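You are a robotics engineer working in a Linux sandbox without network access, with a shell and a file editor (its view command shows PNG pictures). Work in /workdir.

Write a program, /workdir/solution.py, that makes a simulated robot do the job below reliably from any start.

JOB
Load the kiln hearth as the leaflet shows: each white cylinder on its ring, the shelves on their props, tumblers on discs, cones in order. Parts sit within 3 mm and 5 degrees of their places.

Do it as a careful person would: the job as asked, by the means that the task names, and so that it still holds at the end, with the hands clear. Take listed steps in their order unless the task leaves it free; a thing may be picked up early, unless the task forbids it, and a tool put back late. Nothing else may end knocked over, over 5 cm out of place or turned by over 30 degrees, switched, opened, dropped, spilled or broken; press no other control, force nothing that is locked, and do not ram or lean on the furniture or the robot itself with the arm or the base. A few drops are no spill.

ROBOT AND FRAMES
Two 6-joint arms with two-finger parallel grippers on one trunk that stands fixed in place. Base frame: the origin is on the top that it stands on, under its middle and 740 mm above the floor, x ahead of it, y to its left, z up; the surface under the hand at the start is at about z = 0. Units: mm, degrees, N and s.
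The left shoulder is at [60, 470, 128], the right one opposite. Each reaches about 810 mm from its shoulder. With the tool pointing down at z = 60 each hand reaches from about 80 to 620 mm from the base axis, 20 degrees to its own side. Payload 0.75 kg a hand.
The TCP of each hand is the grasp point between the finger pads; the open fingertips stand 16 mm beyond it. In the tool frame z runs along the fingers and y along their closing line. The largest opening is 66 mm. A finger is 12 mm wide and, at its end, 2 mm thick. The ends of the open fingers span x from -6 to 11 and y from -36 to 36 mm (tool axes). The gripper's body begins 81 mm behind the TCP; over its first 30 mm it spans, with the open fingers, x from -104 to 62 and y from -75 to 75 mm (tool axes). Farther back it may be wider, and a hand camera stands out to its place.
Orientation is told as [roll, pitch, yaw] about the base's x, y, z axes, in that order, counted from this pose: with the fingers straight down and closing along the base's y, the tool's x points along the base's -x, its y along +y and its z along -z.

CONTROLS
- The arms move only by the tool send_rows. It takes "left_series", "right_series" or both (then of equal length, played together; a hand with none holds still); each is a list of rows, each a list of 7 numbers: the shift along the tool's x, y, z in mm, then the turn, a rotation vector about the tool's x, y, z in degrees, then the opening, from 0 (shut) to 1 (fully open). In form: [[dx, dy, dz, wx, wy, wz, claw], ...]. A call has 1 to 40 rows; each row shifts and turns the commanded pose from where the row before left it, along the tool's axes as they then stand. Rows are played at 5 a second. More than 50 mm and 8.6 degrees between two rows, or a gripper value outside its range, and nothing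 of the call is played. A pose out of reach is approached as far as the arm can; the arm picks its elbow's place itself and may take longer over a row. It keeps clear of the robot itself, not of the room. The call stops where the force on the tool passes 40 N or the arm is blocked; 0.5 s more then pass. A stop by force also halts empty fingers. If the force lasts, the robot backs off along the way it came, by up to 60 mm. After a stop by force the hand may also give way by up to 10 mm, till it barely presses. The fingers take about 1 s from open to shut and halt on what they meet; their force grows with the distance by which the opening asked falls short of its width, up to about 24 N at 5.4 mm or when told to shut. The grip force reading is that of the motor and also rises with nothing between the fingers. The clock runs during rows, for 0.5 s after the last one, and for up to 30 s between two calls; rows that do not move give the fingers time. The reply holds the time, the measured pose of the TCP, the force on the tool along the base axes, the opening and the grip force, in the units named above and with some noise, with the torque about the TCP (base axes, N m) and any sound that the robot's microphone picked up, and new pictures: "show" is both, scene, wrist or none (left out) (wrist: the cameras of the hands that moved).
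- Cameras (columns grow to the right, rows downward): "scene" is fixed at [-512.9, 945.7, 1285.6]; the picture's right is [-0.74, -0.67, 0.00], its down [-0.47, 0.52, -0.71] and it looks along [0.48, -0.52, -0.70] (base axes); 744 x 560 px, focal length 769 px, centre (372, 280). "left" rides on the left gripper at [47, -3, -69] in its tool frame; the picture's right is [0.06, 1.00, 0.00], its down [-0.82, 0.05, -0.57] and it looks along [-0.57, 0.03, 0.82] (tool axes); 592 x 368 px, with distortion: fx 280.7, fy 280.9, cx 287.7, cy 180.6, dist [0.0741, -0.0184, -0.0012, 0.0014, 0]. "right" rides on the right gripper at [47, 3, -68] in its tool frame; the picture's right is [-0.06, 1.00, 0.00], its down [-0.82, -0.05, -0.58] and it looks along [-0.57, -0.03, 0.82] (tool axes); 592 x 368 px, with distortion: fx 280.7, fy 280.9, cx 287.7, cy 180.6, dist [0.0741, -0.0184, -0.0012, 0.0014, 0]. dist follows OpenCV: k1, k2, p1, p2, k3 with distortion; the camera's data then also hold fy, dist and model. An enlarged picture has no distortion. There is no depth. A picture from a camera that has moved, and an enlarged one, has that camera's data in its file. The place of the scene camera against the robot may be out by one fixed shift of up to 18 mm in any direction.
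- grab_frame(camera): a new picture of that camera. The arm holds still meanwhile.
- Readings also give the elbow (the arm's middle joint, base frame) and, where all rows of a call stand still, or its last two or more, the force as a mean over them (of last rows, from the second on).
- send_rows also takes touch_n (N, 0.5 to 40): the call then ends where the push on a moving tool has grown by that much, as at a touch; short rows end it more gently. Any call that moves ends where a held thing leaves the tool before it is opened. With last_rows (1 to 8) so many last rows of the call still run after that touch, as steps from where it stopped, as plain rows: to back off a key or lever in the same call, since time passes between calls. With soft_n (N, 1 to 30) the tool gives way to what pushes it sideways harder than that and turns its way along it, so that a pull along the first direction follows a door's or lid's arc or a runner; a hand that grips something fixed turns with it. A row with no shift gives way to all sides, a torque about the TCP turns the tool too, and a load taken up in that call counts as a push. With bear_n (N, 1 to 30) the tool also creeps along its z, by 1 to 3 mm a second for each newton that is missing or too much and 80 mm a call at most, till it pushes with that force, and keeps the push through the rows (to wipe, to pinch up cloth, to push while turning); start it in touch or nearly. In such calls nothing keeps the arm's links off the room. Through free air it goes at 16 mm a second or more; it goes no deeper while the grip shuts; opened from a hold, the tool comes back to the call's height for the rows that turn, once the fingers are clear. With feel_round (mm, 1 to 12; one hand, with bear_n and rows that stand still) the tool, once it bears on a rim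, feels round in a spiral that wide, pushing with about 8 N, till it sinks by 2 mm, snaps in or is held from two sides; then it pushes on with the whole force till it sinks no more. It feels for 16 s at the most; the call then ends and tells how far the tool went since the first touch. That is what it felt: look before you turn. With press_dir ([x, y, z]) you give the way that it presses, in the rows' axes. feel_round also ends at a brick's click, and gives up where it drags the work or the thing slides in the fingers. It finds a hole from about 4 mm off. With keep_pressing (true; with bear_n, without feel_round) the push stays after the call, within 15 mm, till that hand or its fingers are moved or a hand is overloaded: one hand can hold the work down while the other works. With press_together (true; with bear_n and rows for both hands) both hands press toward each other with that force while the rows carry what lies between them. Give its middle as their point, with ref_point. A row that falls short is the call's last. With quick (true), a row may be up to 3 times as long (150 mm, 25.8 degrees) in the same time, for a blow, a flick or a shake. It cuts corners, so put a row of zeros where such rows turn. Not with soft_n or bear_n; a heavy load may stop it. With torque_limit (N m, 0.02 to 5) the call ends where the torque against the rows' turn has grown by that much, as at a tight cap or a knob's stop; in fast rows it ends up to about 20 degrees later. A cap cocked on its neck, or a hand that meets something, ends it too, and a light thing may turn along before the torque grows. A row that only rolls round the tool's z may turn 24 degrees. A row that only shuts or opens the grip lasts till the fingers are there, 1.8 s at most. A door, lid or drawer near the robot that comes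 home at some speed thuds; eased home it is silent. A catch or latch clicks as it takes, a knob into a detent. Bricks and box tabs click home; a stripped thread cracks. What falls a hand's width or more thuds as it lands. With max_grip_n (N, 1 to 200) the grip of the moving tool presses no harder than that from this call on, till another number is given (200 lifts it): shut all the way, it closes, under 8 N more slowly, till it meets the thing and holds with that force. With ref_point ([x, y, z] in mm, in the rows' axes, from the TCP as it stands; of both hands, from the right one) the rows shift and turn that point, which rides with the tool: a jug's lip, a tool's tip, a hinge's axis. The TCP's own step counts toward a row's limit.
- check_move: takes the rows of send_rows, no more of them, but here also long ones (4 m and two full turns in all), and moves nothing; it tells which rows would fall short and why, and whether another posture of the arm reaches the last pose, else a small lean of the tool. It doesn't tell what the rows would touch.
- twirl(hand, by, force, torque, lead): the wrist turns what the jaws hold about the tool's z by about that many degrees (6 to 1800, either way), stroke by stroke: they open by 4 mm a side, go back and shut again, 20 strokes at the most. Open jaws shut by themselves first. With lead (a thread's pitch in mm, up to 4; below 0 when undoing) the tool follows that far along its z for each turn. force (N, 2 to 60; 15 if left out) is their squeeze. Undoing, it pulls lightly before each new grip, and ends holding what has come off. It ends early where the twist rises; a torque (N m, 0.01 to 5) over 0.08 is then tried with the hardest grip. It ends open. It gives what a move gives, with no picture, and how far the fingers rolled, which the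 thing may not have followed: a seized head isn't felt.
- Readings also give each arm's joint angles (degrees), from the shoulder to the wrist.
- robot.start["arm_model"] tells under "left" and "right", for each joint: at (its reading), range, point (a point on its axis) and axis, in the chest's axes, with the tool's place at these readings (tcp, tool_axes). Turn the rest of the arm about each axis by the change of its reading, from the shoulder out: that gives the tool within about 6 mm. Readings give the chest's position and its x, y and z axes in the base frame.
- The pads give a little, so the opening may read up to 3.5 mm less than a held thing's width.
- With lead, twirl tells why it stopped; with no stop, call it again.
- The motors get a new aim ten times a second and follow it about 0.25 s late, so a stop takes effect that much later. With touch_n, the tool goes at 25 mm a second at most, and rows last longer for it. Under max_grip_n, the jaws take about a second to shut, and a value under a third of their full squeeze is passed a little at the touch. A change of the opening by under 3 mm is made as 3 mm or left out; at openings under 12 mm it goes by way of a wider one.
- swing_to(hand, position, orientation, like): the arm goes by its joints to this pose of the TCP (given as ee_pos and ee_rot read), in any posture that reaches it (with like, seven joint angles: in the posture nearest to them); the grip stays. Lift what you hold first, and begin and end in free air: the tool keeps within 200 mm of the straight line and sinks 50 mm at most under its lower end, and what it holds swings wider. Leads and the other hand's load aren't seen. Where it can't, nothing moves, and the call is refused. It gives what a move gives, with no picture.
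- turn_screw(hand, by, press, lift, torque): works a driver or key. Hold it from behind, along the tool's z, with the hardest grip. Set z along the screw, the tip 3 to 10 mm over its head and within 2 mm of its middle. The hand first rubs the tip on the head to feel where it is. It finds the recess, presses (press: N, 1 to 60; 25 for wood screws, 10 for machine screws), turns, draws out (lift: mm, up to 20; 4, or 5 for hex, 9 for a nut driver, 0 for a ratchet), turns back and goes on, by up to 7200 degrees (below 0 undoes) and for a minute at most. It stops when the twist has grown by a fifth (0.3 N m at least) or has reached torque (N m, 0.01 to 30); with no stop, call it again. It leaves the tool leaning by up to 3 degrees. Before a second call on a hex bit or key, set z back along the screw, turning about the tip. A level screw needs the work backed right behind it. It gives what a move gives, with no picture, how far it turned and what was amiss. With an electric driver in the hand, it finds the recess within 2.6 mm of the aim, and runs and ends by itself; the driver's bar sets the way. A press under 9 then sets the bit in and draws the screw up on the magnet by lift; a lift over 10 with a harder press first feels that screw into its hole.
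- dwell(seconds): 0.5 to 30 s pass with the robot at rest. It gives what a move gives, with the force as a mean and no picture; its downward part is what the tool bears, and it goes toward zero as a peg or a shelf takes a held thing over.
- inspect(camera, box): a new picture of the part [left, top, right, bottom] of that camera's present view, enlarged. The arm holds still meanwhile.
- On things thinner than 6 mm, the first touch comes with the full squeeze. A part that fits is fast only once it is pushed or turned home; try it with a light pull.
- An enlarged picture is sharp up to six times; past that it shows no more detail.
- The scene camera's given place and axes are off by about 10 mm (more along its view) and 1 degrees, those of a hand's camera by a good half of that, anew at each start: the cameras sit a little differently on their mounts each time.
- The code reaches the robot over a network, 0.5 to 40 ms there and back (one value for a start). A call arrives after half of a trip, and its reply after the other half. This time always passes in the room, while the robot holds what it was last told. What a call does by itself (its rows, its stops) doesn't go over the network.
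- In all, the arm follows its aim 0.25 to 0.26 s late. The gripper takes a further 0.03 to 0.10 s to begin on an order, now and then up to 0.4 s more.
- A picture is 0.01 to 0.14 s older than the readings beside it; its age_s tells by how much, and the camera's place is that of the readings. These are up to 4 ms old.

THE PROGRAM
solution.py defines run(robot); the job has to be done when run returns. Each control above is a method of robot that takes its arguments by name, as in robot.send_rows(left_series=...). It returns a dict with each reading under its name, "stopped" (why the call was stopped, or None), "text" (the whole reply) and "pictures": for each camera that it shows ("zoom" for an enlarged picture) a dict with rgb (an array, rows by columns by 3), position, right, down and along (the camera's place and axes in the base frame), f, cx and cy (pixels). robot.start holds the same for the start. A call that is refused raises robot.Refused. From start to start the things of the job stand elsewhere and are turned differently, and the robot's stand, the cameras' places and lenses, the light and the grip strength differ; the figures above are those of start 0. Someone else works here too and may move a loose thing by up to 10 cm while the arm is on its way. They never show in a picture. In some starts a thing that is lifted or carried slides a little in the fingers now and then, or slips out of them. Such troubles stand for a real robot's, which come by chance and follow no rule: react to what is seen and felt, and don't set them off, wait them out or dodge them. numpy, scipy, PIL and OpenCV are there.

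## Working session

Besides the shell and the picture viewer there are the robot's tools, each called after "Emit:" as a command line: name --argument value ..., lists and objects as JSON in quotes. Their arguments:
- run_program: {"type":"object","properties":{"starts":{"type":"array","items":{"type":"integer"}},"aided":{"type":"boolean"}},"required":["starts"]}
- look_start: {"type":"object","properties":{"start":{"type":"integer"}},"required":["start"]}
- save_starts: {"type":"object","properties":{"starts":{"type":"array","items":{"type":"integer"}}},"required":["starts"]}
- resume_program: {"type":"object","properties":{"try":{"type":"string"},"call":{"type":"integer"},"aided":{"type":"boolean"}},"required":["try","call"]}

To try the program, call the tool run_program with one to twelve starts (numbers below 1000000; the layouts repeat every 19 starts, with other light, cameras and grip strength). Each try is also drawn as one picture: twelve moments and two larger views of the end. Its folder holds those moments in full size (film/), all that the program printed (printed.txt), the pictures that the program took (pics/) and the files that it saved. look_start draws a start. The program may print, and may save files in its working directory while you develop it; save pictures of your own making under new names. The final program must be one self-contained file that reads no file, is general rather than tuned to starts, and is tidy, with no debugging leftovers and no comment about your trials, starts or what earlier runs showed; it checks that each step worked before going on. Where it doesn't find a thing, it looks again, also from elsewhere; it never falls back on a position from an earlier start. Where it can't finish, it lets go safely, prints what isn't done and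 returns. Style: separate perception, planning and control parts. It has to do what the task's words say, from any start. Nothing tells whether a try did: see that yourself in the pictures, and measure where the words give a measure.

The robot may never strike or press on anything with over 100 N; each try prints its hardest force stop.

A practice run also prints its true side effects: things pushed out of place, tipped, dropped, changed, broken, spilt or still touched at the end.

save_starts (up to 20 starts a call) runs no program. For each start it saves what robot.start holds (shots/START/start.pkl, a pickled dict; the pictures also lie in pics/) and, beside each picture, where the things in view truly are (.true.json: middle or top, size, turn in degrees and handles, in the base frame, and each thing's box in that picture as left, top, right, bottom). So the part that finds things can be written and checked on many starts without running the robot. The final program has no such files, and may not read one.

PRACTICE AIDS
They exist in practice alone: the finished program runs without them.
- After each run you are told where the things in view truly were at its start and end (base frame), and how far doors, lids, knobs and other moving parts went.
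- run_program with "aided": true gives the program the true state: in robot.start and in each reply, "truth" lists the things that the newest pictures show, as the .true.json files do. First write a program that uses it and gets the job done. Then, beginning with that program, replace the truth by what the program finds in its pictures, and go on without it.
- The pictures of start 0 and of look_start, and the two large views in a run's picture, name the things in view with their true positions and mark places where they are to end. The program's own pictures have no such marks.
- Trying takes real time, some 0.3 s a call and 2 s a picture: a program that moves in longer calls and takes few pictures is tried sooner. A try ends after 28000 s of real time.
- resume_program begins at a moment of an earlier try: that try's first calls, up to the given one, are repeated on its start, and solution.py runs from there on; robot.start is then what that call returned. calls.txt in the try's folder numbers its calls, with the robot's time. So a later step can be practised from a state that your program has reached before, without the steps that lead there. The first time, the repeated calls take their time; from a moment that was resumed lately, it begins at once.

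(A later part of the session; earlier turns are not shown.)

```bash
cd /workdir; cat src/b1_robot.py src/b2_things.py
```

```text
# ======================================================================================================
# Models: the robot
# ======================================================================================================

SIDES = {"left": 1, "right": -1}
WIDEST = 66.0          # the gripper's largest opening
FINGERTIP = 16.0       # how far the fingertips stand beyond the TCP
PADS = 9.0 * Z         # where the pads usually touch a part, in the tool's frame
WRIST = 200.0          # from the wrist's centre to the TCP
UPPER_ARM, FOREARM, ELBOW_CRANK = np.hypot(60, 300), 300.0, np.degrees(np.arctan2(60, 300))
JOINT_STEPS = np.array([[0, 0, 0], [0, 0, 0], [60, 0, 300], [200, 0, 0], [100, 0, 0], [105, 0, 0]], float)
JOINT_AXES = (2, 1, 1, 0, 1, 0)
FLANGE = make_pose(turn(Y * 90), X * 95)
USABLE_JOINTS = np.array([[-58, -85, 26, -115, 14, -165], [75.5, 64, 165, 115, 118, 165]], float)
CAMERA_PLACE = np.array([47.0, -2.8, -68.5])   # the left hand's camera in its tool's frame, as drawn
PARKS = np.array([[waist, lean, bend, 0, 105, 0] for lean, bend in ((-45, 115), (-25, 95)) for waist in (0, 20, -20, 40)], float)


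def shoulder(side):
    return np.array([60.0, 470.0 * side, 128.0])


def axis_turns(axis, angles):
    """Poses that turn about a coordinate axis."""
    i, j = (axis + 1) % 3, (axis + 2) % 3
    poses = np.tile(np.eye(4), (*np.shape(angles), 1, 1))
    poses[..., i, i] = poses[..., j, j] = np.cos(np.radians(angles))
    poses[..., j, i] = np.sin(np.radians(angles))
    poses[..., i, j] = -poses[..., j, i]
    return poses


def joint_signs(side):
    return np.array([-side, 1, 1, -side, 1, -side])


def link_frames(side, joints):
    """The poses of the six links and of the tool, for one or many rows of joint angles."""
    angles = joints * joint_signs(side) - [0, 0, 90, 0, 0, 0]
    frames = [make_pose(position=shoulder(side))]
    for index, (axis, step) in enumerate(zip(JOINT_AXES, JOINT_STEPS)):
        link = axis_turns(axis, angles[..., index])
        link[..., :3, 3] = step
        frames.append(frames[-1] @ link)
    return np.stack([*frames[1:], frames[-1] @ FLANGE], axis=-3)


def solve_joints(side, tools):
    """The joint angles, elbow up and wrist bent down, for one or many tool poses; NaN where out of reach."""
    x, y, z = np.moveaxis(tools[..., :3, 3] - WRIST * tools[..., :3, 2] - shoulder(side), -1, 0)
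    cosine = (x * x + y * y + z * z - UPPER_ARM ** 2 - FOREARM ** 2) / (2 * UPPER_ARM * FOREARM)
    bend = np.arccos(np.where(np.abs(cosine) < 1, cosine, np.nan))
    lean = np.arctan2(np.hypot(x, y), z) - np.arctan2(FOREARM * np.sin(bend), UPPER_ARM + FOREARM * cosine)
    waist, lean, bend = np.degrees([np.arctan2(y, x), lean, bend])
    forearm = axis_turns(2, waist) @ axis_turns(1, lean + bend - 90)
    wrist = np.swapaxes(forearm[..., :3, :3], -1, -2) @ tools[..., :3, :3] @ FLANGE[:3, :3].T
    twist, pitch, roll = np.degrees([np.arctan2(wrist[..., 1, 0], -wrist[..., 2, 0]),
                                     np.arccos(np.clip(wrist[..., 0, 0], -1, 1)),
                                     np.arctan2(wrist[..., 0, 1], wrist[..., 0, 2])])
    return np.stack([waist, lean - ELBOW_CRANK, bend + ELBOW_CRANK, twist, pitch, roll], -1) * joint_signs(side)


def joint_room(joints):
    """The least angle that any joint has left within its usable range; negative outside of it."""
    room = np.minimum(joints - USABLE_JOINTS[0], USABLE_JOINTS[1] - joints).min(-1)
    return np.nan_to_num(room, nan=-90.0)


class ArmModel:
    """Where an arm's tool and camera truly are, given the angles that its motors read.

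    The errors are: six joint offsets, six joint sags, the base's twist and the camera mount's twist.
    """

    SPREAD = np.array([3] * 6 + [0.01, 0.5, 0.5, 0.5, 0.5, 0.01] + [4, 4, 3, 0.5, 0.5, 0.5] + [5] * 3 + [0.7] * 3)

    def __init__(self, side, mount, errors=np.zeros(24)):
        self.side, self.given_mount, self.errors = side, mount, errors
        self.base = motion(errors[12:18], shoulder(side) * [1, 1, 0])
        self.mount = mount @ motion(errors[18:], np.zeros(3))

    def moved(self, shift):
        """The same model with a correction in the base frame."""
        model = copy.copy(self)
        model.base = shift @ self.base
        return model

    def offsets(self, joints):
        frames = link_frames(self.side, joints)
        axes = np.stack([frames[..., i, :3, axis] for i, axis in enumerate(JOINT_AXES)], -2)
        weight = frames[..., 6:, :3, 3] - 110 * frames[..., 6:, :3, 2]
        levers = cross(weight - frames[..., :6, :3, 3], -Z)
        return self.errors[:6] + self.errors[6:12] * dot(axes, levers) * joint_signs(self.side) / 400

    def frames(self, joints):
        return self.base @ link_frames(self.side, joints + self.offsets(joints))

    def tool(self, joints):
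        return self.frames(joints)[..., 6, :, :]

    def camera(self, joints):
        return self.tool(joints) @ self.mount

    def rough_joints(self, tools):
        return solve_joints(self.side, inverse(self.base) @ tools) - self.errors[:6]

    def joints(self, tools):
        true = solve_joints(self.side, inverse(self.base) @ tools)
        return true - self.offsets(true - self.offsets(true))


def solids_shape(*solids):
    shape = Shape()
    shape.solids = list(solids)
    return shape


def finger_section(z, x_from, x_to, inner, outer):
    return [[x, y, z] for x in (x_from, x_to) for y in (inner, outer)]


FINGER = solids_shape(
    Solid(finger_section(16, -3, 6, 0, 2.5) + finger_section(-8, -14, 17, 1, 13)),
    Solid(finger_section(-8, -14, 17, 1, 13) + finger_section(-50, -34, 38, 3, 31)),
    block((-36, -8, -81), (40, 31, -50)))
OTHER_FINGER = solids_shape(*(Solid(solid.corners * [1, -1, 1]) for solid in FINGER.solids))
PALM = solids_shape(block((-42, -76, -112), (42, 76, -80)), block((38, -16, -92), (66, 16, -60)),
                    block((-106, -26, -158), (-40, 26, -100)), block((-45, -32, -170), (30, 32, -110)))
LINKS = {1: solids_shape(block((-24, -36, 110), (24, 36, 325)), block((0, -48, 272), (88, 48, 328))),
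         2: solids_shape(block((-25, -48, -24), (70, 48, 24)), block((70, -24, -20), (205, 24, 20))),
         3: solids_shape(block((-5, -40, -26), (125, 40, 26))),
         4: solids_shape(block((-20, -36, -30), (75, 36, 62)))}
PEDESTAL = solids_shape(Solid(np.vstack([at_height(polygon(112, 16), z) for z in (0, 22)])),
                        Solid(np.vstack([at_height(polygon(78, 16), z) for z in (0, 82)])),
                        Solid(np.vstack([at_height(polygon(60, 12), z) for z in (0, 170)])),
                        block((-200, -55, 0), (0, 55, 72)))
MAST = solids_shape(Solid(np.vstack([at_height(polygon(48, 16), z) for z in (0, 40)])),
                    Solid(np.vstack([at_height(polygon(38, 12), z) for z in (0, 110)])),
                    Solid(np.vstack([at_height(polygon(26, 8), 80), at_height(polygon(26, 8, -160), 520)])),
                    block((-190, -70, 500), (-40, 70, 780)))
STAND = [Body(PEDESTAL, make_pose(position=shoulder(side) * [1, 1, 0])) for side in SIDES.values()]
STAND.append(Body(MAST, np.eye(4)))
GUARD = solids_shape(*(Solid(np.vstack([at_height(polygon(radius, 16), z) for z in (0, top)]))
                       for radius, top in ((112, 80), (92, 200))))
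GUARDS = [Body(GUARD, body.pose) for body in STAND[:2]]   # the arms refuse to take a hand nearer to a shoulder


def finger_bodies(tool, opening):
    return [Body(FINGER, tool @ make_pose(position=Y * opening / 2)),
            Body(OTHER_FINGER, tool @ make_pose(position=-Y * opening / 2))]


def arm_bodies(frames, opening):
    """An arm's links, palm and fingers."""
    links = [Body(shape, frames[..., index, :, :]) for index, shape in LINKS.items()]
    return [*links, Body(PALM, frames[..., 6, :, :]), *finger_bodies(frames[..., 6, :, :], opening)]


# ======================================================================================================
# Models: the things of the job, and the leaflet's plan
# ======================================================================================================

HEARTH_TOP, POCKET_DEPTH = 46.0, 5.0
RINGS = {"wide": (31, 43, 0), "narrow": (21, -43, 40), "medium": (26, -43, -34)}
POCKETS = [(x, y) for x in (43, -43) for y in (94, -94)]
BOARD_SIZE, BOARD_TOP, SLAT_TOP = (290, 260), 9.0, 17.0
SOCKETS, SOCKET_DEPTH, SOCKET_PLAY = (34, 0, -34), 9.0, 0.6
CONE_RADII = (10.4, 3.95)
TOLERANCE = np.array([3.0, 5.0])   # mm and degrees


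def hearth_shape():
    """The hearth; its x points to the rear, its origin lies on the table under the plate's middle."""
    shape = Shape(3.0).add_box(rectangle(176, 250), 26, HEARTH_TOP, 0, (0, 1, 1))
    for radius, x, y in RINGS.values():
        shape.add_ring(radius, 1.8, x, y, HEARTH_TOP)
    for x, y in POCKETS:
        shape.add_recess(rectangle(58.5, 30.4, x, y), HEARTH_TOP, 0.5)
    shape.solids += [block((-90, -127, 0), (90, 127, 26)), block((-120, -50, 5), (-90, 50, 22))]
    return shape


def plaque_shape():
    shape = Shape(2.0).add_box(rectangle(30, 100), -7, 7)
    for y in SOCKETS:
        shape.add_recess(polygon(12.45, 3, 0, y), 7, 1.0)
    return shape


def tile_shape():
    shape = Shape(2.0).add_box(rectangle(33.6, 36), -35, -31.1, 1.2, (0.3, 0.3, 1), Shape.ROUND)
    shape.add_box(rectangle(7.4, 36), -31.1, -13.9, 1.2, (0, 0.3, 0), Shape.ROUND)
    return shape.add_box(rectangle(7.5, 36), -13.9, 15.5, 1.2, (0.7, 1, 1), Shape.ROUND)


def shelf_shape():
    shape = Shape(4.0).add_box(rectangle(58, 226), -5, 5, (1, 0, 1))
    shape.samples[np.abs(shape.samples[:, 3]) > 0.5, 16] *= 3   # the short edges alone fix it lengthwise
    return shape


def cone_shape():
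    base, top = (at_height(polygon(radius, 3), z) for radius, z in zip(CONE_RADII, (-30, 30)))
    return Shape(2.0).add_prism(base, top, 0, (0.7, 1, 1))


def board_shape(with_rack):
    shape = Shape(5.0).add_box(rectangle(*BOARD_SIZE), 0, BOARD_TOP, 0, (0.3, 0, 1))
    if with_rack:
        shape.add_box(rectangle(34, 124, -116, -60), BOARD_TOP, 17, 0, (0.3, 0, 1))
    else:
        for y in (80, -80):
            shape.add_box(rectangle(160, 12, 58, y), BOARD_TOP, SLAT_TOP, 0, (0, 0, 0.3))
    return shape


def leaflet_shape():
    """The leaflet on its stand; the origin is the middle of its lower edge."""
    side = np.array([[0, 0, 0], [188, 0, 0], [166, 0, 252]], float)
    shape = solids_shape(Solid(np.vstack([side + Y * 210, side - Y * 210])))
    corners = [side[0] + Y * 210, side[0] - Y * 210, side[2] - Y * 210, side[2] + Y * 210]
    face = unit(cross(corners[1] - corners[0], corners[2] - corners[1]))
    for start, end in zip(corners, corners[1:] + corners[:1]):
        tangent = unit(end - start)
        shape.add_edge(along(start, end, 6.0), tangent, face, face, bright=cross(face, tangent))
    return shape


HEARTH = hearth_shape()
BOARDS = {1: board_shape(False), -1: board_shape(True)}
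LEAFLET = leaflet_shape()
TABLETOP = Shape(8.0).add_box(rectangle(800, 1400), -30, 0, 0, (0, 0, 1))
WALLS = solids_shape(block((400, -900, 0), (600, 900, 1200)), block((-600, -900, 0), (600, -700, 1200)))
GROUND = Body(solids_shape(block((-2000, -2000, -100), (2000, 2000, 0))), np.eye(4))


@dataclass(eq=False)
class Kind:
    """A kind of part, in the frame in which it is loaded: z up, x to the hearth's rear."""
    name: str
    shape: Shape
    tint: tuple            # log(red / green) and log(blue / green), less those of the grey table
    turns: int             # it looks the same after 1 / turns of a turn about its z; 0 for a round part
    rests: tuple = (-Z,)   # the directions that can point down when it lies at rest, the usual one first
    flips: bool = False    # it looks the same upside down
    mottle: float = 0.0    # how far its tint varies from spot to spot

    @cached_property
    def symmetries(self):
        count = self.turns or 24
        spins = [make_pose(turn(Z * 360 * i / count)) for i in range(count)]
        return np.array(spins + [spin @ make_pose(turn(X * 180)) for spin in spins if self.flips])

    @cached_property
    def mass_centre(self):
        grid = np.array(list(itertools.product(*np.linspace(self.shape.corners.min(0), self.shape.corners.max(0), 24).T)))
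        return Z * grid[Body(self.shape, np.eye(4)).distance(grid) < 0.01, 2].mean()

    def resting(self, down, x, y, level, yaw):
        """The pose in which it lies on a level with the given direction down."""
        axis = cross(down, -Z) if abs(down[2]) < 0.999 else X
        rotation = turn(Z * yaw) @ turn(unit(axis) * angle_between(down, -Z))
        return make_pose(rotation, (x, y, level + (self.shape.corners @ down).max()))

    def yaws(self, down, step):
        """The yaws at which it looks different, when it lies with the given direction down."""
        same = sum(angle_between(symmetry[:3, :3] @ down, down) < 1 for symmetry in self.symmetries)
        return np.linspace(0, 360 / same, 1 if same > 6 else int(np.ceil(360 / same / step)), endpoint=False)


def leaning(towards, angle):
    """The direction that points down in a part that leans by the angle."""
    return np.sin(np.radians(angle)) * towards - np.cos(np.radians(angle)) * Z


def cup(name, diameter, height, tint):
    return Kind(name, Cylinder(diameter / 2, height, 2.0, 1.8, 3.4, 7.0), tint, 0, (-Z, X, leaning(X, 15), Z))


def cone(name, tint):
    return Kind(name, cone_shape(), tint, 3, (-Z, unit([-60, 0, 3.22]), leaning(-X, 25), leaning(-X, 55)))


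WHITE = (0.04, -0.02)
WIDE = cup("wide cylinder", 56, 48, WHITE)
MEDIUM = cup("medium cylinder", 46, 54, WHITE)
NARROW = cup("narrow cylinder", 36, 60, WHITE)
GREEN = cup("green tumbler", 42, 52, (-0.21, -0.15))
BLUE = cup("blue tumbler", 42, 52, (-0.24, 0.34))
PROP = Kind("prop", Shape().add_box(rectangle(54, 26), -37.5, 37.5, (1, 0, 1)), (0.21, -0.31), 2,
            (-Z, Y, leaning(Y, 22), leaning(X, 16), X), True)
SHELF = Kind("shelf", shelf_shape(), (0.04, -0.15), 2, (-Z, Z), True, 0.08)
DISC = Kind("disc", Cylinder(25.96, 8, 1.0, 1.0), (0.52, -0.31), 0, (-Z, Z, leaning(X, 15), leaning(X, 40)), True)
PLAQUE = Kind("plaque", plaque_shape(), (0.01, 0.02), 1, (-Z, X, -X, leaning(X, 18), leaning(-X, 18), Z))
TILE = Kind("tile", tile_shape(), (0.47, -0.18), 2, (-Z, unit([46, 0, 13.5]), leaning(Y, 15), leaning(X, 15), Y))
YELLOW = cone("yellow cone", (0.12, -0.76))
PINK = cone("pink cone", (0.43, 0.11))
PURPLE = cone("purple cone", (0.22, 0.47))
CONES = [YELLOW, PINK, PURPLE]
KINDS = [WIDE, MEDIUM, NARROW, GREEN, BLUE, PROP, SHELF, DISC, PLAQUE, TILE, *CONES]
COUNTS = {kind: {PROP: 4, SHELF: 2, DISC: 2}.get(kind, 1) for kind in KINDS}


@dataclass(eq=False)
class Part(Body):
    """A body of a kind."""
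    kind: Kind = None


def part(kind, pose):
    return Part(kind.shape, pose, kind)


@dataclass(eq=False)
class Slot:
    """A place in the leaflet: its pose in the hearth's frame, and the places that it rests on."""
    name: str
    kind: Kind
    pose: np.ndarray
    bases: tuple = ()
    depth: float = 0.0   # of the recess that it goes into

    @property
    def level(self):
        return transform(self.pose, self.kind.shape.corners)[:, 2].min()


def leaflet_plan():
    """The places in the order of the leaflet's steps."""
    def slot(name, kind, x, y, level, bases=(), depth=0.0):
        return Slot(name, kind, kind.resting(-Z, x, y, level - depth, 0), tuple(bases), depth)

    def top(base):
        return transform(base.pose, base.kind.shape.corners)[:, 2].max()

    rows, sides = {"rear": 43, "front": -43}, {"left": 1, "right": -1}
    cups = [slot(kind.name, kind, *RINGS[ring][1:], HEARTH_TOP)
            for ring, kind in (("narrow", NARROW), ("wide", WIDE), ("medium", MEDIUM))]
    props = {(row, side): slot(f"{row} {side} prop", PROP, x, 94 * sides[side], HEARTH_TOP, (), POCKET_DEPTH)
             for side in ("right", "left") for row, x in rows.items()}
    rear, front = (slot(f"{row} shelf", SHELF, x, 0, top(props[row, "left"]), [props[row, side] for side in sides])
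                   for row, x in rows.items())
    discs = [slot(f"{side} disc", DISC, 43, 55 * sign, top(rear), [rear]) for side, sign in sides.items()]
    tumblers = [slot(kind.name, kind, *disc.pose[:2, 3], top(disc), [disc]) for kind, disc in zip((GREEN, BLUE), discs)]
    plaque = slot("plaque", PLAQUE, -43, 40, top(front), [front])
    tile = slot("tile", TILE, -43, -65, top(front), [front])
    cones = [slot(kind.name, kind, -43, 40 + y, top(plaque), [plaque], SOCKET_DEPTH)
             for kind, y in zip(CONES, SOCKETS)]
    return [*cups, *props.values(), rear, front, *discs, *tumblers, plaque, tile, *cones]


PLAN = leaflet_plan()
LEVELS = {kind: np.array([0, BOARD_TOP, SLAT_TOP, *(slot.level for slot in PLAN if slot.kind in (kind, WIDE, DISC))])
          for kind in KINDS}
```

```bash
cd /workdir; cat src/c_vision.py
```

```text
# ======================================================================================================
# Perception: pictures and the fitting of models to their edges
# ======================================================================================================

FAINT_EDGE = 0.022     # change of colour per pixel, as a share of the brightness, at which an edge begins to count
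TENSOR_UNIT = np.float32(2e-6)
EDGE_ERROR = 0.9       # pixels; generous, since the errors of neighbouring samples are alike


def camera_pose(picture):
    left, _, right = np.linalg.svd(np.column_stack([picture["right"], picture["down"], picture["along"]]))
    return make_pose(left @ right, picture["position"])


def sample(image, pixels):
    """The image's values at rows of pixels."""
    return cv2.remap(image, pixels.astype(np.float32), None, cv2.INTER_LINEAR, borderMode=cv2.BORDER_CONSTANT)


class View:
    """An undistorted picture with its camera's pose and the robot's own bodies that may block it."""

    def __init__(self, picture, pose, blockers=(), neutral=(0.0, 0.0)):
        self.rgb = np.asarray(picture["rgb"], np.uint8)
        self.focal = float(picture["f"])
        self.centre = np.array([picture["cx"], picture["cy"]]) - 0.5
        self.size = np.array(self.rgb.shape[1::-1])
        self.pose = pose
        self.blockers = list(blockers)
        self.neutral = np.array(neutral)
        colour = cv2.GaussianBlur(self.rgb.astype(np.float32), (0, 0), 0.8)
        self.grey = cv2.cvtColor(colour, cv2.COLOR_RGB2GRAY).astype(np.uint8)
        level = 8 * (cv2.blur(self.grey.astype(np.float32), (7, 7)) + 40)[..., None]
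        dx, dy = (cv2.Sobel(colour, cv2.CV_32F, *order) / level for order in ((1, 0), (0, 1)))
        tensor = cv2.GaussianBlur(np.dstack([dot(dx, dx), dot(dx, dy), dot(dy, dy)]), (0, 0), 0.8)
        largest = np.maximum(np.maximum(tensor[..., :1], tensor[..., 2:]) / TENSOR_UNIT / 32000, 1)
        self.tensor = np.round(tensor / TENSOR_UNIT / largest).astype(np.int16)
        self.blanked = np.zeros_like(self.grey)
        self.charts = {}

    @property
    def eye(self):
        return self.pose[:3, 3]

    def move(self, pose):
        """Correct a hand camera's pose; the fingers go along."""
        shift, self.pose = pose @ inverse(self.pose), pose
        self.blockers = [Body(body.shape, shift @ body.pose) for body in self.blockers]

    @cached_property
    def clear(self):
        """A coarse map of the picture: 1 where the robot does not block it."""
        columns, rows = (np.linspace(0, size, size // 6, endpoint=False) + 3 for size in self.size)
        pixels = np.stack(np.meshgrid(columns, rows), -1)
        ground = self.on_level(pixels.reshape(-1, 2), 0.0)
        blocked = np.any([body.hides(ground, self.eye, 1.5) for body in self.blockers] + [ground[:, 0] > 1e4], axis=0)
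        return (~blocked).reshape(pixels.shape[:2]).astype(np.float32)

    def project(self, points):
        """Pixels and depths of points."""
        local = (points - self.eye) @ self.pose[:3, :3]
        return self.focal * local[..., :2] / np.maximum(local[..., 2:], 1.0) + self.centre, local[..., 2]

    def rays(self, pixels):
        flat = (np.asarray(pixels, float) - self.centre) / self.focal
        return np.concatenate([flat, np.ones_like(flat[..., :1])], -1) @ self.pose[:3, :3].T

    def on_level(self, pixels, z):
        rays = self.rays(pixels)
        return self.eye + rays * ((z - self.eye[2]) / np.minimum(rays[..., 2:], -1e-3))

    def contains(self, points, border=3):
        pixels, depth = self.project(points)
        return (depth > 20) & np.all((pixels > border) & (pixels < self.size - 1 - border), axis=-1)

    def open_to(self, points, others):
        """Like sees, but quick and rough for many points near the table."""
        seen = self.contains(points)
        cells = (self.project(points[seen])[0] / self.size * self.clear.shape[::-1]).astype(int)
        seen[seen] = self.clear[cells[:, 1], cells[:, 0]] > 0
        for body in others:
            seen[seen] = ~body.hides(points[seen], self.eye, 0.0)
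        return seen

    def sees(self, points, others=(), margin=1.0):
        seen = self.contains(points)
        for body in [*self.blockers, *others]:
            if seen.any():
                seen[seen] = ~body.hides(points[seen] + 2.5 * margin * unit(self.eye - points[seen]), self.eye, margin)
        return seen

    def tints(self, points):
        """The colours at points in the picture, whatever their brightness and the camera's cast; NaN in glare."""
        columns, rows = np.round(self.project(points)[0]).astype(int).T
        rgb = sum(self.rgb[rows + i, columns + j].astype(np.float32) for i in (-1, 1) for j in (-1, 1))
        logs = np.log(rgb / 4 + 8)
        return np.where(rgb[:, 1:2] > 4 * 232, np.nan, logs[:, [0, 2]] - logs[:, [1]] - self.neutral)

    def edge_normals(self, points, tangents):
        """Pixels of edge points, the edges' normals in the picture, and the pixels moved per mm of shift."""
        pixels, depth = self.project(points)
        step = unit(self.project(points + 0.1 * tangents)[0] - pixels)
        normals = step[..., ::-1] * [1, -1]
        inward = -dot(normals, pixels - self.centre)[..., None] / self.focal
        gain = np.concatenate([normals, inward], -1) * (self.focal / np.maximum(depth, 1.0))[..., None]
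        return pixels, normals, gain @ self.pose[:3, :3].T

    def edge_strength(self, pixels, normals):
        """How strongly the colour changes along the normals (and not across them) at rows of pixels."""
        nx, ny = normals[:, :1], normals[:, 1:]
        xx, xy, yy = np.moveaxis(sample(self.tensor, pixels) * TENSOR_UNIT, -1, 0)
        across = nx * nx * xx + 2 * nx * ny * xy + ny * ny * yy
        return np.sqrt(np.maximum(4 * across - 3 * (xx + yy), 0))


@dataclass
class Edges:
    """Edge samples in the base frame."""
    points: np.ndarray
    tangents: np.ndarray
    bright: np.ndarray
    splits: np.ndarray
    weights: np.ndarray


def visible_edges(view, bodies, others=(), shift=np.eye(4)):
    """The edge samples of the bodies, moved by the shift, that the view shows."""
    moved = [Body(body.shape, shift @ body.pose) for body in bodies]
    found = []
    for body in moved:
        eye = transform(inverse(body.pose), view.eye)
        points, *directions, weights = body.shape.edges_seen_from(eye)
        keep = (weights > 0) & view.contains(transform(body.pose, points))
        if len(body.shape.solids) > 1 and keep.any():
            lifted = points[keep] + 0.5 * unit(eye - points[keep])
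            keep[keep] = ~np.any([solid.blocks(lifted, eye, -0.8) for solid in body.shape.solids], axis=0)
        if keep.any():
            keep[keep] = view.sees(transform(body.pose, points[keep]), [*others, *(b for b in moved if b is not body)])
        found.append([transform(body.pose, points[keep]), *(d[keep] @ body.pose[:3, :3].T for d in directions),
                      weights[keep]])
    return Edges(*(np.concatenate(column) for column in zip(*found)))


def blank_edges(view, bodies, others):
    """Blank the edges of known bodies in a view, lest they be taken for those of a part in front of them."""
    for body in bodies:
        edges = visible_edges(view, [body], [other for other in [*bodies, *others] if other is not body])
        if len(edges.points):
            ends = edges.points[:, None] + edges.tangents[:, None] * [[-0.55], [0.55]] * body.shape.spacing
            pixels, depth = view.project(ends)
            width = int(max(4.0, (0.8 + edges.splits.any()) * view.focal / depth.mean()))
            cv2.polylines(view.blanked, list(np.round(8 * pixels).astype(np.int32)), False, 1, width, shift=3)


def match_edges(view, edges, shift, reach):
    """For each sample: the pixels to the likeliest picture edge within the reach (mm), how sure it is, and its weight."""
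    points, rotation = transform(shift, edges.points), shift[:3, :3]
    pixels, normals, gain = view.edge_normals(points, edges.tangents @ rotation.T)
    spread = np.clip(0.5 * reach * np.linalg.norm(gain, axis=1), 1.0, 30.0)[:, None]
    span = int(2 * spread.max()) + 2
    offsets = np.arange(-span, span + 1.0)
    rows = pixels[:, None] + offsets[:, None] * normals[:, None]
    splits = dot(gain, edges.splits @ rotation.T)[:, None]
    if splits.any():
        pair = sum(view.edge_strength(rows + side * (splits * normals)[:, None], normals) for side in (1, -1))
        strength = pair / (1 + np.exp(-0.5 * splits ** 2))
    else:
        strength = view.edge_strength(rows, normals)
    brighter = np.sign(dot(gain, edges.bright @ rotation.T))[:, None]
    before, middle, after = strength[:, :-2], strength[:, 1:-1], strength[:, 2:]
    peaks = (middle > before) & (middle >= after) & (np.abs(offsets[1:-1]) < 2 * spread + 1)
    grey = sample(view.grey, rows).astype(float)
    free = sample(view.blanked, rows) == 0
    peaks &= (brighter * (grey[:, 2:] - grey[:, :-2]) >= 0) & free[:, 1:-1]
    rating = peaks * middle ** 0.7 * np.exp(-0.5 * (offsets[1:-1] / spread) ** 2)
    best = np.arange(len(points)), rating.argmax(1)
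    curve = np.minimum(before[best] - 2 * middle[best] + after[best], -1e-9)
    distance = offsets[1:-1][best[1]] + np.clip(0.5 * (before[best] - after[best]) / curve, -0.5, 0.5)
    sure = peaks[best] * middle[best] ** 2 / (middle[best] ** 2 + FAINT_EDGE ** 2)
    return points, gain, distance, sure, spread[:, 0], edges.weights * free[:, span]


@dataclass
class Fit:
    """The motion that brings models onto the pictures, and how well the pictures bear it out."""
    shift: np.ndarray
    pivot: np.ndarray
    information: np.ndarray
    evidence: float   # the weight of the edge samples that were found in the pictures
    expected: float   # the weight of those that should show

    @property
    def support(self):
        return self.evidence / max(self.expected, 1e-6)

    @property
    def merit(self):
        """The evidence for the models, less that against them."""
        return self.evidence - 0.35 * self.expected


def register(views, bodies, pivot, spread, reach, others=(), start=np.eye(4), play=0.2):
    """Find the rigid motion of the bodies that best lays their edges on those in the views.

    The spread says how far the motion may be expected to go: six standard deviations or their covariance.
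    The play says by how many mm the views and the models may disagree.
    """
    spread = np.asarray(spread, float)
    prior = np.diag(spread ** -2.0) if spread.ndim == 1 else np.linalg.inv(spread)
    twist = twist_between(np.eye(4), start, pivot)
    reaches = [reach * 0.6 ** i for i in range(12) if reach * 0.6 ** i > 3 * play] + [3 * play, 2.5 * play]
    for stage, reach in enumerate(reaches):
        shift = motion(twist, pivot)
        if stage in (0, len(reaches) // 2):
            seen = [(view, visible_edges(view, bodies, others, shift)) for view in views]
            seen, seen_at = [(view, edges) for view, edges in seen if len(edges.points)], inverse(shift)
        if not seen:
            return Fit(start, pivot, np.zeros((6, 6)), 0.0, 0.0)
        matches = [match_edges(view, edges, shift @ seen_at, reach) for view, edges in seen]
        points, gain, distance, sure, width, weights = (np.concatenate(column) for column in zip(*matches))
        jacobian = np.hstack([gain, np.radians(cross(points - pivot - twist[:3], gain))])
        noise = np.maximum(EDGE_ERROR, play * np.linalg.norm(gain, axis=1))
        step = np.zeros(6)
        for narrowing in (1.5, 0.8, 0.6, 0.5):
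            miss = (distance - jacobian @ step) / np.maximum(narrowing * width, 0.7)
            trust = weights * sure / (1 + miss ** 2) ** 2 / noise ** 2
            information = jacobian.T @ (jacobian * trust[:, None])
            step = np.linalg.solve(information + prior, jacobian.T @ (trust * distance) - prior @ twist)
        twist = np.concatenate([twist[:3] + step[:3], turn_vector(turn(step[3:]) @ turn(twist[3:]))])
    agree = weights * sure * np.exp(-0.5 * ((distance - jacobian @ step) / (1.2 * noise)) ** 2)
    return Fit(motion(twist, pivot), pivot, information, agree.sum(), weights.sum())


DIRECTIONS = 12


def edge_chart(view, cell):
    """Per edge direction and cell of pixels: how far the picture speaks for (+) or against (-) an edge there."""
    if "powers" not in view.charts:
        angles = np.arange(DIRECTIONS) * np.pi / DIRECTIONS
        mixes = np.column_stack([8 * np.cos(angles) ** 2 - 7, 8 * np.sin(2 * angles), 8 * np.sin(angles) ** 2 - 7])
        view.charts["powers"] = [cv2.transform(view.tensor, mix[None]) for mix in mixes]
    if cell not in view.charts:
        layers = []
        for power in view.charts["powers"]:
            power = cv2.dilate(power, np.ones((cell, cell), np.uint8), anchor=(0, 0))[::cell, ::cell]
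            power = np.maximum(power, 0) * TENSOR_UNIT
            layer = power / (power + FAINT_EDGE ** 2)
            layer = np.maximum(layer, 0.6 * cv2.dilate(layer, np.ones((3, 3), np.uint8)))
            layers.append(layer - 0.6 * cv2.blur(layer, (11, 11)) - 0.2)
        chart = np.array(layers)
        chart *= 100 * cv2.resize(view.clear, chart.shape[:0:-1], interpolation=cv2.INTER_AREA)
        view.charts[cell] = np.pad(np.round(chart).astype(np.int8), ((0, 0), (1, 1), (1, 1)))
    return view.charts[cell]


def rate_poses(view, shape, poses, offsets, step):
    """The evidence in one view for the shape at each pose (rows) moved by each offset (columns)."""
    rotations, positions = poses[:, :3, :3], poses[:, :3, 3]
    depth = view.project(positions.mean(0))[1]
    if depth < 40:
        return np.zeros((len(poses), len(offsets)))
    cell = int(np.clip(round(step * view.focal / depth), 2, 24))
    chart = edge_chart(view, cell)
    eyes = np.einsum("kji,kj->ki", rotations, view.eye - positions)
    points, tangents, _, _, weights = shape.edges_seen_from(eyes)
    strongest = np.argsort(-weights, axis=1, kind="stable")[:, :int((weights > 0).sum(1).max())]
    weights = np.take_along_axis(weights, strongest, 1).astype(np.float32)
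    points = np.take_along_axis(points, strongest[..., None], 1) @ rotations.transpose(0, 2, 1) + positions[:, None]
    normals = view.edge_normals(points, tangents[strongest] @ rotations.transpose(0, 2, 1))[1]
    layer = np.round(np.arctan2(normals[..., 1], normals[..., 0]) / np.pi * DIRECTIONS).astype(np.int32) % DIRECTIONS
    local = ((points - view.eye) @ view.pose[:3, :3]).astype(np.float32)
    moves = (offsets @ view.pose[:3, :3]).astype(np.float32)
    origin = ((view.centre + 0.5) / cell + 1).astype(np.float32)
    _, height, width = chart.shape
    ratings = np.empty((len(poses), len(offsets)))
    batch = max(1, 100000 // (len(offsets) * local.shape[1]))
    for first in range(0, len(poses), batch):
        rows = slice(first, first + batch)
        x, y, z = (local[rows, None, :, i] + moves[:, i, None] for i in range(3))
        scale = np.float32(view.focal / cell) / np.maximum(z, 10)
        column = np.clip(x * scale + origin[0], 0, width - 1).astype(np.int32)
        row = np.clip(y * scale + origin[1], 0, height - 1).astype(np.int32)
        found = chart.ravel()[(layer[rows, None] * height + row) * width + column]
        ratings[rows] = (found.astype(np.float32) @ weights[rows, :, None])[..., 0] / 100
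    return ratings
```

```bash
cd /workdir; cat src/e3_transfers.py; cat dev/live.py; cat dev/full_stub.py
```

```text
# ======================================================================================================
# Planning: the transfers that take a part to its place
# ======================================================================================================

@dataclass
class Transfer:
    """One hand takes a part with one grasp and sets it down at a goal; the cost includes what must follow."""
    thing: Part
    arm: object
    grasp: Grasps
    tool: np.ndarray
    skew: float
    goal: np.ndarray
    final: bool
    cost: float


def way_out(tool):
    """The direction nearest to up in which open fingers slide off a part."""
    return unit(Z - tool[:3, 1] * tool[2, 1])


def lookout(model, tool, opening, obstacles):
    """A pose back from a grasp, from which the hand's camera sees the part and the way down to it is free."""
    hover = shifted(tool, HOVER * way_out(tool))
    for distance, share in itertools.product((110, 80, 140, 55), (0, 0.35, 0.7, 1)):
        pose = shifted(tool, distance * unit((1 - share) * way_out(tool) - share * tool[:3, 2]))
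        _, row, depth = transform(inverse(pose @ model.mount), transform(tool, 20 * Z))
        joints = model.joints(straight_line(pose, hover, 15.0))
        if abs(row) < 0.5 * depth and joint_room(joints).min() > 1:
            gaps = arm_clearance(model, joints, opening, obstacles, limit=16)
            if gaps.min() >= gaps[-1] - 1:
                return pose
    return hover


def relay_poses(kind, relief, table, near, downs):
    """Poses in which a part can be set down on free spots."""
    poses = []
    for down in downs:
        rest = kind.resting(down, 0, 0, 0, 0)
        radius = np.linalg.norm(transform(rest, kind.shape.corners)[:, :2], axis=1).max()
        poses += [kind.resting(down, *spot, yaw) for spot in relief.free_spots(table, radius, near, 16 // len(downs))
                  for yaw in kind.yaws(down, 30)]
    return np.array(poses).reshape(-1, 4, 4)


def overhanging_poses(kind, relief, world):
    """Poses in which a cone lies on a board with its thin half over the edge."""
    lying = kind.resting(kind.rests[1], 0, 0, BOARD_TOP, 0)
    outwards = turn(Z * -np.degrees(np.arctan2(lying[1, 2], lying[0, 2])))
    poses, corners = [], at_height(rectangle(*BOARD_SIZE), 0)
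    for board, (start, end) in itertools.product(world.boards, zip(corners, np.roll(corners, -1, 0))):
        axes = np.column_stack([cross(unit(end - start), Z), unit(end - start), Z])
        poses += [board.pose @ make_pose(axes @ outwards, spot) @ lying for spot in along(start, end, 28.0)]
    poses = np.array(poses)
    return poses[(relief.room(shifted(poses, 5 * Z), kind.shape.solids[0].surface) > 11)
                 & (world.table.distance(poses[:, :3, 3] * [1, 1, 0] - 15 * Z) < -14)]


def pick_costs(arm, thing, relief):
    """For each grasp on a part: its cost, the tool's pose and its skew, which is tried if nothing else is easy."""
    grasps, options = GRASPS[thing.kind], []
    for skew in SKEWS:
        costs, tools = station_costs(arm.model, thing.kind, thing.pose[None], grasps.skewed(skew), relief, arm.joints)
        options.append((costs[0] + 0.9 * abs(skew), tools[0], np.full(len(grasps.costs), skew)))
        if options[0][0].min() < 15 or thing.kind in (DISC, SHELF):
            break
    columns = [np.array(column) for column in zip(*options)]
    return [column[columns[0].argmin(0), np.arange(len(grasps.costs))] for column in columns]


def plan_placing(arm, thing, width, goals, relief):
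    """The best of the goals for a part as it lies in the fingers, turned as suits the hand.

    Also returns from how high the part has to be let go, if the fingertips would touch down before it.
    """
    grip = inverse(thing.pose) @ arm.tool
    grasp = Grasps(grip[None], np.array([width]), transform(grip, PADS)[None], np.zeros(1), np.array([FIRM]))
    for drop in (0.0, 1.5, 3.0, 4.5):
        costs, tools = station_costs(arm.model, thing.kind, shifted(goals, drop * Z), grasp, relief, arm.joints)
        if costs.min(initial=np.inf) < np.inf:
            return shifted(tools[costs.argmin(), 0] @ inverse(grip), -drop * Z), drop
    raise Trouble(f"the {thing.kind.name} can't be set down as it is held")


class Planner:
    """Chooses the next transfer, and shuns those that have failed."""

    def __init__(self, world, arms):
        self.world, self.arms = world, arms
        self.failures = []   # transfers, each with how much it counts against its grasp

    def penalties(self, kind):
        """For each arm and grasp, a cost that grows ever faster with the failures of grasps like it."""
        grasps = GRASPS[kind]
        counts = np.zeros((len(self.arms), len(grasps.costs)))
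        for failed, weight in self.failures:
            if failed.thing.kind is kind:
                angles = angle_between(grasps.tools[:, :3, 2], failed.grasp.tools[:3, 2])
                alike = np.exp(-(angles / 15) ** 2) * (np.abs(grasps.widths - failed.grasp.widths) < 1)
                counts += weight * np.outer([1.0 if arm is failed.arm else 0.4 for arm in self.arms], alike)
        return 2 * counts + 3 * counts ** 2

    def transfer(self, thing, target, ignored=()):
        """The first transfer of the best way that brings a part to the target; with none, to any free spot.

        A way is one transfer, or leads over one or two free spots where the part is taken anew.
        """
        kind, grasps, relief = thing.kind, GRASPS[thing.kind], Relief(self.world.bodies(thing, *ignored))
        everything = np.tile(grasps.forces == FIRM, (len(self.arms), 1))
        handling = np.where(everything, grasps.costs + self.penalties(kind), np.inf)

        def costs_at(poses, wanted):
            costs = np.full((len(poses), *wanted.shape), np.inf)
            for index, arm in enumerate(self.arms):
                costs[:, index, wanted[index]] = station_costs(arm.model, kind, poses, grasps[wanted[index]], relief)[0]
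            return costs

        def cheapest(totals, goals, final):
            goal, arm, grasp = np.unravel_index(totals.argmin(), totals.shape)
            return Transfer(thing, self.arms[arm], grasps[grasp], tools[arm, grasp], skews[arm, grasp],
                            goals[goal], final, totals.min())

        picks, tools, skews = (np.array(column) for column in zip(*(pick_costs(arm, thing, relief) for arm in self.arms)))
        picks, ends = picks + handling, [thing.pose] if target is None else [thing.pose, target]
        places = np.full(picks.shape, np.inf) if target is None else costs_at(target[None], everything)[0]
        best = cheapest((picks + places)[None], [target], True)
        least = picks.min() + (0 if target is None else (places + handling).min() + RELAY_COST)
        for downs in ([-Z], kind.rests[:2]):
            if least == np.inf or best.cost < least + (1.5 if len(downs) == 1 else 15):
                break
            relays = relay_poses(kind, relief, self.world.table, np.array(ends)[:, :3, 3], downs)
            if kind in CONES and len(downs) > 1:
                relays = np.vstack([relays, overhanging_poses(kind, relief, self.world)])
            if len(relays):
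                wanted = (picks < picks.min() + 8) | (places < places.min() + 5) if len(downs) == 1 else everything
                stations = costs_at(relays, wanted)
                onward = np.linalg.norm(relays[:, None, :3, 3] - np.array(ends)[:, :3, 3], axis=2).sum(1) / 500
                if target is not None:
                    last = (stations + places + handling).min((1, 2)) + RELAY_COST
                    arrivals = (stations + last[:, None, None]).min(0)
                    onward += np.minimum(last, (stations + arrivals + handling).min((1, 2)) + RELAY_COST)
                best = min(best, cheapest(picks + stations + onward[:, None, None], relays, False), key=lambda t: t.cost)
        return best

    def slide(self, thing):
        """The transfer that slides a part along its level to where it is easiest to lift; None if there is none."""
        kind, grasps, relief = thing.kind, GRASPS[thing.kind], Relief(self.world.bodies(thing))
        gentle, points = grasps.forces == GENTLE, thing.shape.solids[0].surface
        shifts = np.arange(15, 95, 15)[:, None, None] * at_height(polygon(1, 16), 0)
        poses = np.array([shifted(thing.pose, shift) for shift in shifts.reshape(-1, 3)])
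        free = (relief.room(shifted(poses, 3 * Z), points) > 3) & (relief.height(poses[:, :3, 3]) == relief.height(thing.position))
        lifts = np.min([station_costs(arm.model, kind, poses, grasps[~gentle], relief)[0].min(1) for arm in self.arms], axis=0)
        plans = []
        for arm, penalties in zip(self.arms, self.penalties(kind)):
            picks, tools, skews = pick_costs(arm, thing, relief)
            on_way = station_costs(arm.model, kind, poses, grasps, relief)[0] + np.where(free[:, None] & gentle, 0, np.inf)
            worst = np.maximum.accumulate(on_way.reshape(len(shifts), -1)).reshape(on_way.shape)
            totals = picks + penalties + worst + (lifts + np.linalg.norm(shifts, axis=2).ravel() / 30)[:, None]
            goal, grasp = np.unravel_index(totals.argmin(), totals.shape)
            plans.append(Transfer(thing, arm, grasps[grasp], tools[grasp], skews[grasp], poses[goal], False, totals.min()))
        return min((plan for plan in plans if plan.cost < np.inf), key=lambda plan: plan.cost, default=None)

    def with_clearing(self, transfer, target, kept=()):
        """The transfer, or one that takes a neighbour out of its way if that is worth it."""
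        thing = transfer.thing
        spots = np.array([thing.position] if target is None else [thing.position, target[:3, 3]])
        gaps = {other: other.distance(spots).min() - thing.shape.bounds[1]
                for other in self.world.loose if other is not thing and other not in kept}
        near = sorted((other for other in gaps if gaps[other] < 70), key=gaps.get)
        if transfer.cost < 12 or not near or self.transfer(thing, target, near).cost + 9 >= transfer.cost:
            return transfer
        costs = {other: self.transfer(thing, target, [other]).cost for other in near[:4]}
        for other in sorted(costs, key=costs.get):
            clearing = self.transfer(other, None)
            if not kept:
                clearing = self.with_clearing(clearing, None, [thing])
            if clearing.cost < np.inf and (transfer.cost == np.inf or clearing.cost + costs[other] < transfer.cost):
                return clearing
        return transfer

    def topmost(self, thing):
        """The part itself or, if others lie over it, the one of them that has to go first."""
        lifted = [part(thing.kind, shifted(thing.pose, height * Z)) for height in (8, 25, 50)]
        over = [other for other in self.world.parts if other.position[2] > thing.position[2] + 2
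                and other not in self.world.riders(thing) and any(overlap(body, other, 2.5) for body in lifted)]
        return self.topmost(max(over, key=lambda other: other.position[2])) if over else thing

    def options(self, slot):
        """Parts, each with the pose that it has to be taken to (None: out of the way), to get on with a slot."""
        place = part(slot.kind, self.world.target(slot))
        there = [thing for thing in self.world.loose if overlap(part(slot.kind, shifted(place.pose, 2 * Z)), thing, -3.0)]
        if self.topmost(place) not in [place, *there]:
            return [(self.topmost(place), None)]
        strangers = [thing for thing in there if thing.kind is not slot.kind or len(there) > 1]
        things = strangers or there or [thing for thing in self.world.loose if thing.kind is slot.kind]
        return [(top, place.pose if top is thing and not strangers else None)
                for thing in things for top in [self.topmost(thing)]]

    def next_transfer(self, slot):
        """The transfer that brings a slot nearer to being loaded; None if there is none."""
        plans = [(self.transfer(thing, target), target) for thing, target in self.options(slot)]
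        for transfer, target in sorted(plans, key=lambda plan: plan[0].cost + 10 * (plan[1] is None)):
            transfer = self.with_clearing(transfer, target)
            if transfer.cost < np.inf:
                return transfer
        return next(filter(None, (self.slide(transfer.thing) for transfer, _ in plans)), None)
"""dev hooks for live runs: log, snap, checkpoint, resume"""
import lib,os,io,traceback,resource
from lib import *
from rec import Rec
G=vars(lib); ST={'n':0,'robot':None,'base':0,'t':0}
OUT=open('log.txt','a')
def now():
    return ST['base']+ST['robot'].n
def log(*a):
    print(f"[{now()}]",*a,file=OUT,flush=True)
os.makedirs('snap',exist_ok=True)
def snap(name,views,bodies,others=()):
    for i,v in enumerate(views):
        cv2.imwrite(f'snap/{now():04d}_{name}{i}.jpg',draw(v,bodies,others),[1,80])
    nm={id(v):k for k,v in statics().items()}
    pk=lambda B:[(nm.get(id(b.shape)) or [s.corners for s in b.shape.solids],b.pose) for b in B]
    pickle.dump(dict(views=[{**pack0(v),'rgb':cv2.imencode('.jpg',v.rgb,[1,96,cv2.IMWRITE_JPEG_SAMPLING_FACTOR,cv2.IMWRITE_JPEG_SAMPLING_FACTOR_444])[1]} for v in views],bodies=pk(bodies),others=pk(others)),open(f'snap/{now():04d}_{name}.pkl','wb'))
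def pack0(v): return dict(f=v.focal,cx=v.centre[0]+.5,cy=v.centre[1]+.5,pose=v.pose,blk=[([s.corners for s in b.shape.solids],b.pose) for b in v.blockers])
def statics():
    d={}
    for k,v in G.items():
        if isinstance(v,(Shape,Kind,Body)): d[k]=v
    for i,s in enumerate(PLAN): d[f'slot{i}']=s
    for k in KINDS: d['shape '+k.name]=k.shape
    for k,v in BOARDS.items(): d[f'board{k}']=v
    d['robot']=ST['robot']
    return d
def dump(o,path):
    ids={id(v):k for k,v in statics().items()}
    class P(pickle.Pickler):
        def persistent_id(s,x): return ids.get(id(x))
    with open(path,'wb') as f: P(f).dump(o)
def undump(path):
    d=statics()
    class U(pickle.Unpickler):
        def persistent_load(s,k): return d[k]
    return U(open(path,'rb')).load()
def checkpoint(job):
    if now()>ST.get('cap',2100) or len(job.planner.failures)>12: raise RuntimeError('dev cap')
    os.makedirs('ck',exist_ok=True); dump(job,f'ck/{now()}.pkl'); a=job.cell.arms
    log(f"CHECKPOINT t={max(x.reply['time_s'] for x in a):.0f} cpu={time.process_time():.0f} mem={resource.getrusage(0).ru_maxrss//1000}")
def probe(h,goal,label):
    if not ST.get('probe'): return
    m=h.arm.model; t0=h.arm.tool; V=h.look_over_load(goal); t=part(h.thing.kind,h.thing.pose); top=transform(goal,Z*t.shape.corners[:,2].max())
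    out=[]
    for lean in (0.05,3):
        f=register(V[:1],[t],top,(3,3,3,lean,lean,2),2.5,h.others); out+=[twist_between(nearest_symmetry(t.kind,goal,t.pose),f.shift@t.pose,top),f'{f.support:.2f}']
    log('   PROBE',label,'top',*out,'tool',twist_between(goal@h.grip,t0)[:3],h.arm.force); snap(label,V,[Body(t.shape,f.shift@t.pose)],h.others); h.arm.model=m
TR=open('trace.pkl','ab')
def trace(arm,trail,ways,free):
    pickle.dump(dict(n=now(),side=arm.side,start=trail[0],goal=trail[-1],rows=len(trail)-3,way=ways[-1],sag=arm.sag,band=arm.band,end=arm.joints,free=free,hold=arm.holding,t=arm.reply['time_s']),TR); TR.flush()
G.update(trace=trace,probe=probe,log=log,snap=snap,checkpoint=checkpoint)
def begin(robot):
    r=Rec(robot,ST.get("keep",False)); ST['robot']=r
    if robot.start['time_s']>1:
        resume=[l.strip() for l in open('/workdir/resume.txt') if l.split('/')[-3].split('_')[1]==os.getcwd().split('/')[-1].split('_')[1]][-1]; log('RESUME',resume)
        ST['base']=int(os.path.basename(resume)[:-4]); return undump(resume)
    return Job(r)
import sys; sys.path.insert(0,'/workdir/dev')
from live import *
def run(robot):
    job=begin(robot)
    try:
        if job.world.table is None: job.prepare()
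        job.work()
    except Exception:
        log(traceback.format_exc()); print(traceback.format_exc()[-200:])
    job.withdraw()
    log('END',len(job.world.loaded),f"t={max(x.reply['time_s'] for x in job.cell.arms):.0f} cpu={time.process_time():.0f} mem={resource.getrusage(0).ru_maxrss//1000}")
    print('loaded',len(job.world.loaded))
```

```bash
cd /workdir; grep -h "check " runs/02[89]*/log.txt | awk '{s=$NF; split(s,a,"/"); n=""; for(i=3;i<=NF-3;i++) n=n" "$i; if (a[1]<0.62) print $1, n, $(NF-2), s}' | head -70; cat dev/sum.py
```

```text
[1142]  narrow cylinder 0.25 0.48/40
[1658]  narrow cylinder 0.29 0.00/0
[1658]  medium cylinder 1.12 0.61/20
[1658]  pink cone 1.53 0.55/144
[1670]  plaque 1.67 0.60/404
[1670]  pink cone 3.09 0.53/130
[2105]  narrow cylinder 0.29 0.00/0
[2105]  medium cylinder 1.08 0.59/20
[2105]  front shelf 0.37 0.61/364
[1171]  narrow cylinder 0.92 0.59/17
[1171]  medium cylinder 1.72 0.53/27
[1171]  tile 0.62 0.56/252
[906]  narrow cylinder 1.88 0.54/16
[906]  medium cylinder 0.36 0.59/31
[959]  narrow cylinder 1.94 0.60/17
[1159]  narrow cylinder 0.14 0.00/0
[1159]  medium cylinder 0.17 0.00/0
[1159]  yellow cone 0.74 0.61/112
[1159]  pink cone 0.21 0.54/82
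[1000]  wide cylinder 0.43 0.25/42
[1000]  plaque 0.95 0.11/434
[1000]  tile 1.35 0.54/270
[1000]  yellow cone 0.62 0.08/126
[1012]  plaque 1.00 0.10/409
[1012]  yellow cone 0.45 0.10/148
[1381]  medium cylinder 1.28 0.55/26
[1381]  tile 1.16 0.60/251
[1488]  medium cylinder 0.20 0.58/44
[595]  medium cylinder 0.44 0.58/44
[1019]  medium cylinder 0.39 0.58/24
[1019]  yellow cone 4.42 0.40/122
[1031]  yellow cone 3.19 0.52/96
[1156]  medium cylinder 0.10 0.55/33
[1156]  front right prop 0.35 0.60/52
[1156]  pink cone 3.29 0.52/118
[1156]  purple cone 1.26 0.47/142
[1168]  pink cone 1.44 0.52/151
[1216]  narrow cylinder 1.12 0.44/14
[1216]  medium cylinder 0.04 0.00/0
[1216]  front right prop 0.40 0.00/0
import sys,re,glob
for d in sorted(sum((glob.glob(f'/workdir/runs/{a}*') for a in sys.argv[1:]),[])):
    out=[];n=0
    try: L=open(d+'/log.txt').read().split('\n')
    except: continue
    for l in L:
        m=re.match(r'\[(\d+)\] ?(.*)',l)
        if not m:
            if 'Error' in l or 'lib.Trouble' in l: out.append('!! '+l[:100])
            continue
        n,t=m[1],m[2]
        ab=lambda s:''.join(w[0] for w in s.split()[:-1])+s.split()[-1][:4]
        if q:=re.match(r'(.*?): (.*?) at (\[.*?\]) by (\w+) tilt (\d+) skew (\S+) cost (\S+) final (\w+) to (.*)',t):
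            own=q[1].endswith(q[2]); 
            out.append(f'|{n} {ab(q[1])}'+('' if own else f'[{ab(q[2])}]')+f' {q[4][0].upper()}{q[5]}'+(f's{q[6]}' if q[6]!='0' else '')+(f' c{float(q[7]):.0f}' if float(q[7])>12 else '')+('' if q[8]=='True' else ' relay'))
        elif q:=re.match(r'RESULT .*? (\S+) mm (\S+) deg',t): out.append(f'={q[1]}/{q[2]}')
        elif re.match(r'TROUBLE|FAULT|END|NOTE',t): out.append(f'<{n} '+re.sub(r'the |TROUBLE |; the comm.*|stopped in row \d+ \(\w+ hand\): ','',t)[:70]+'>')
        elif t.startswith('   at goal'): out.append('.')
    s=' '.join(out).replace(' . =','='); print(d.split('/')[-1],s[:int(__import__('os').environ.get('N',1500))],'\n')
```

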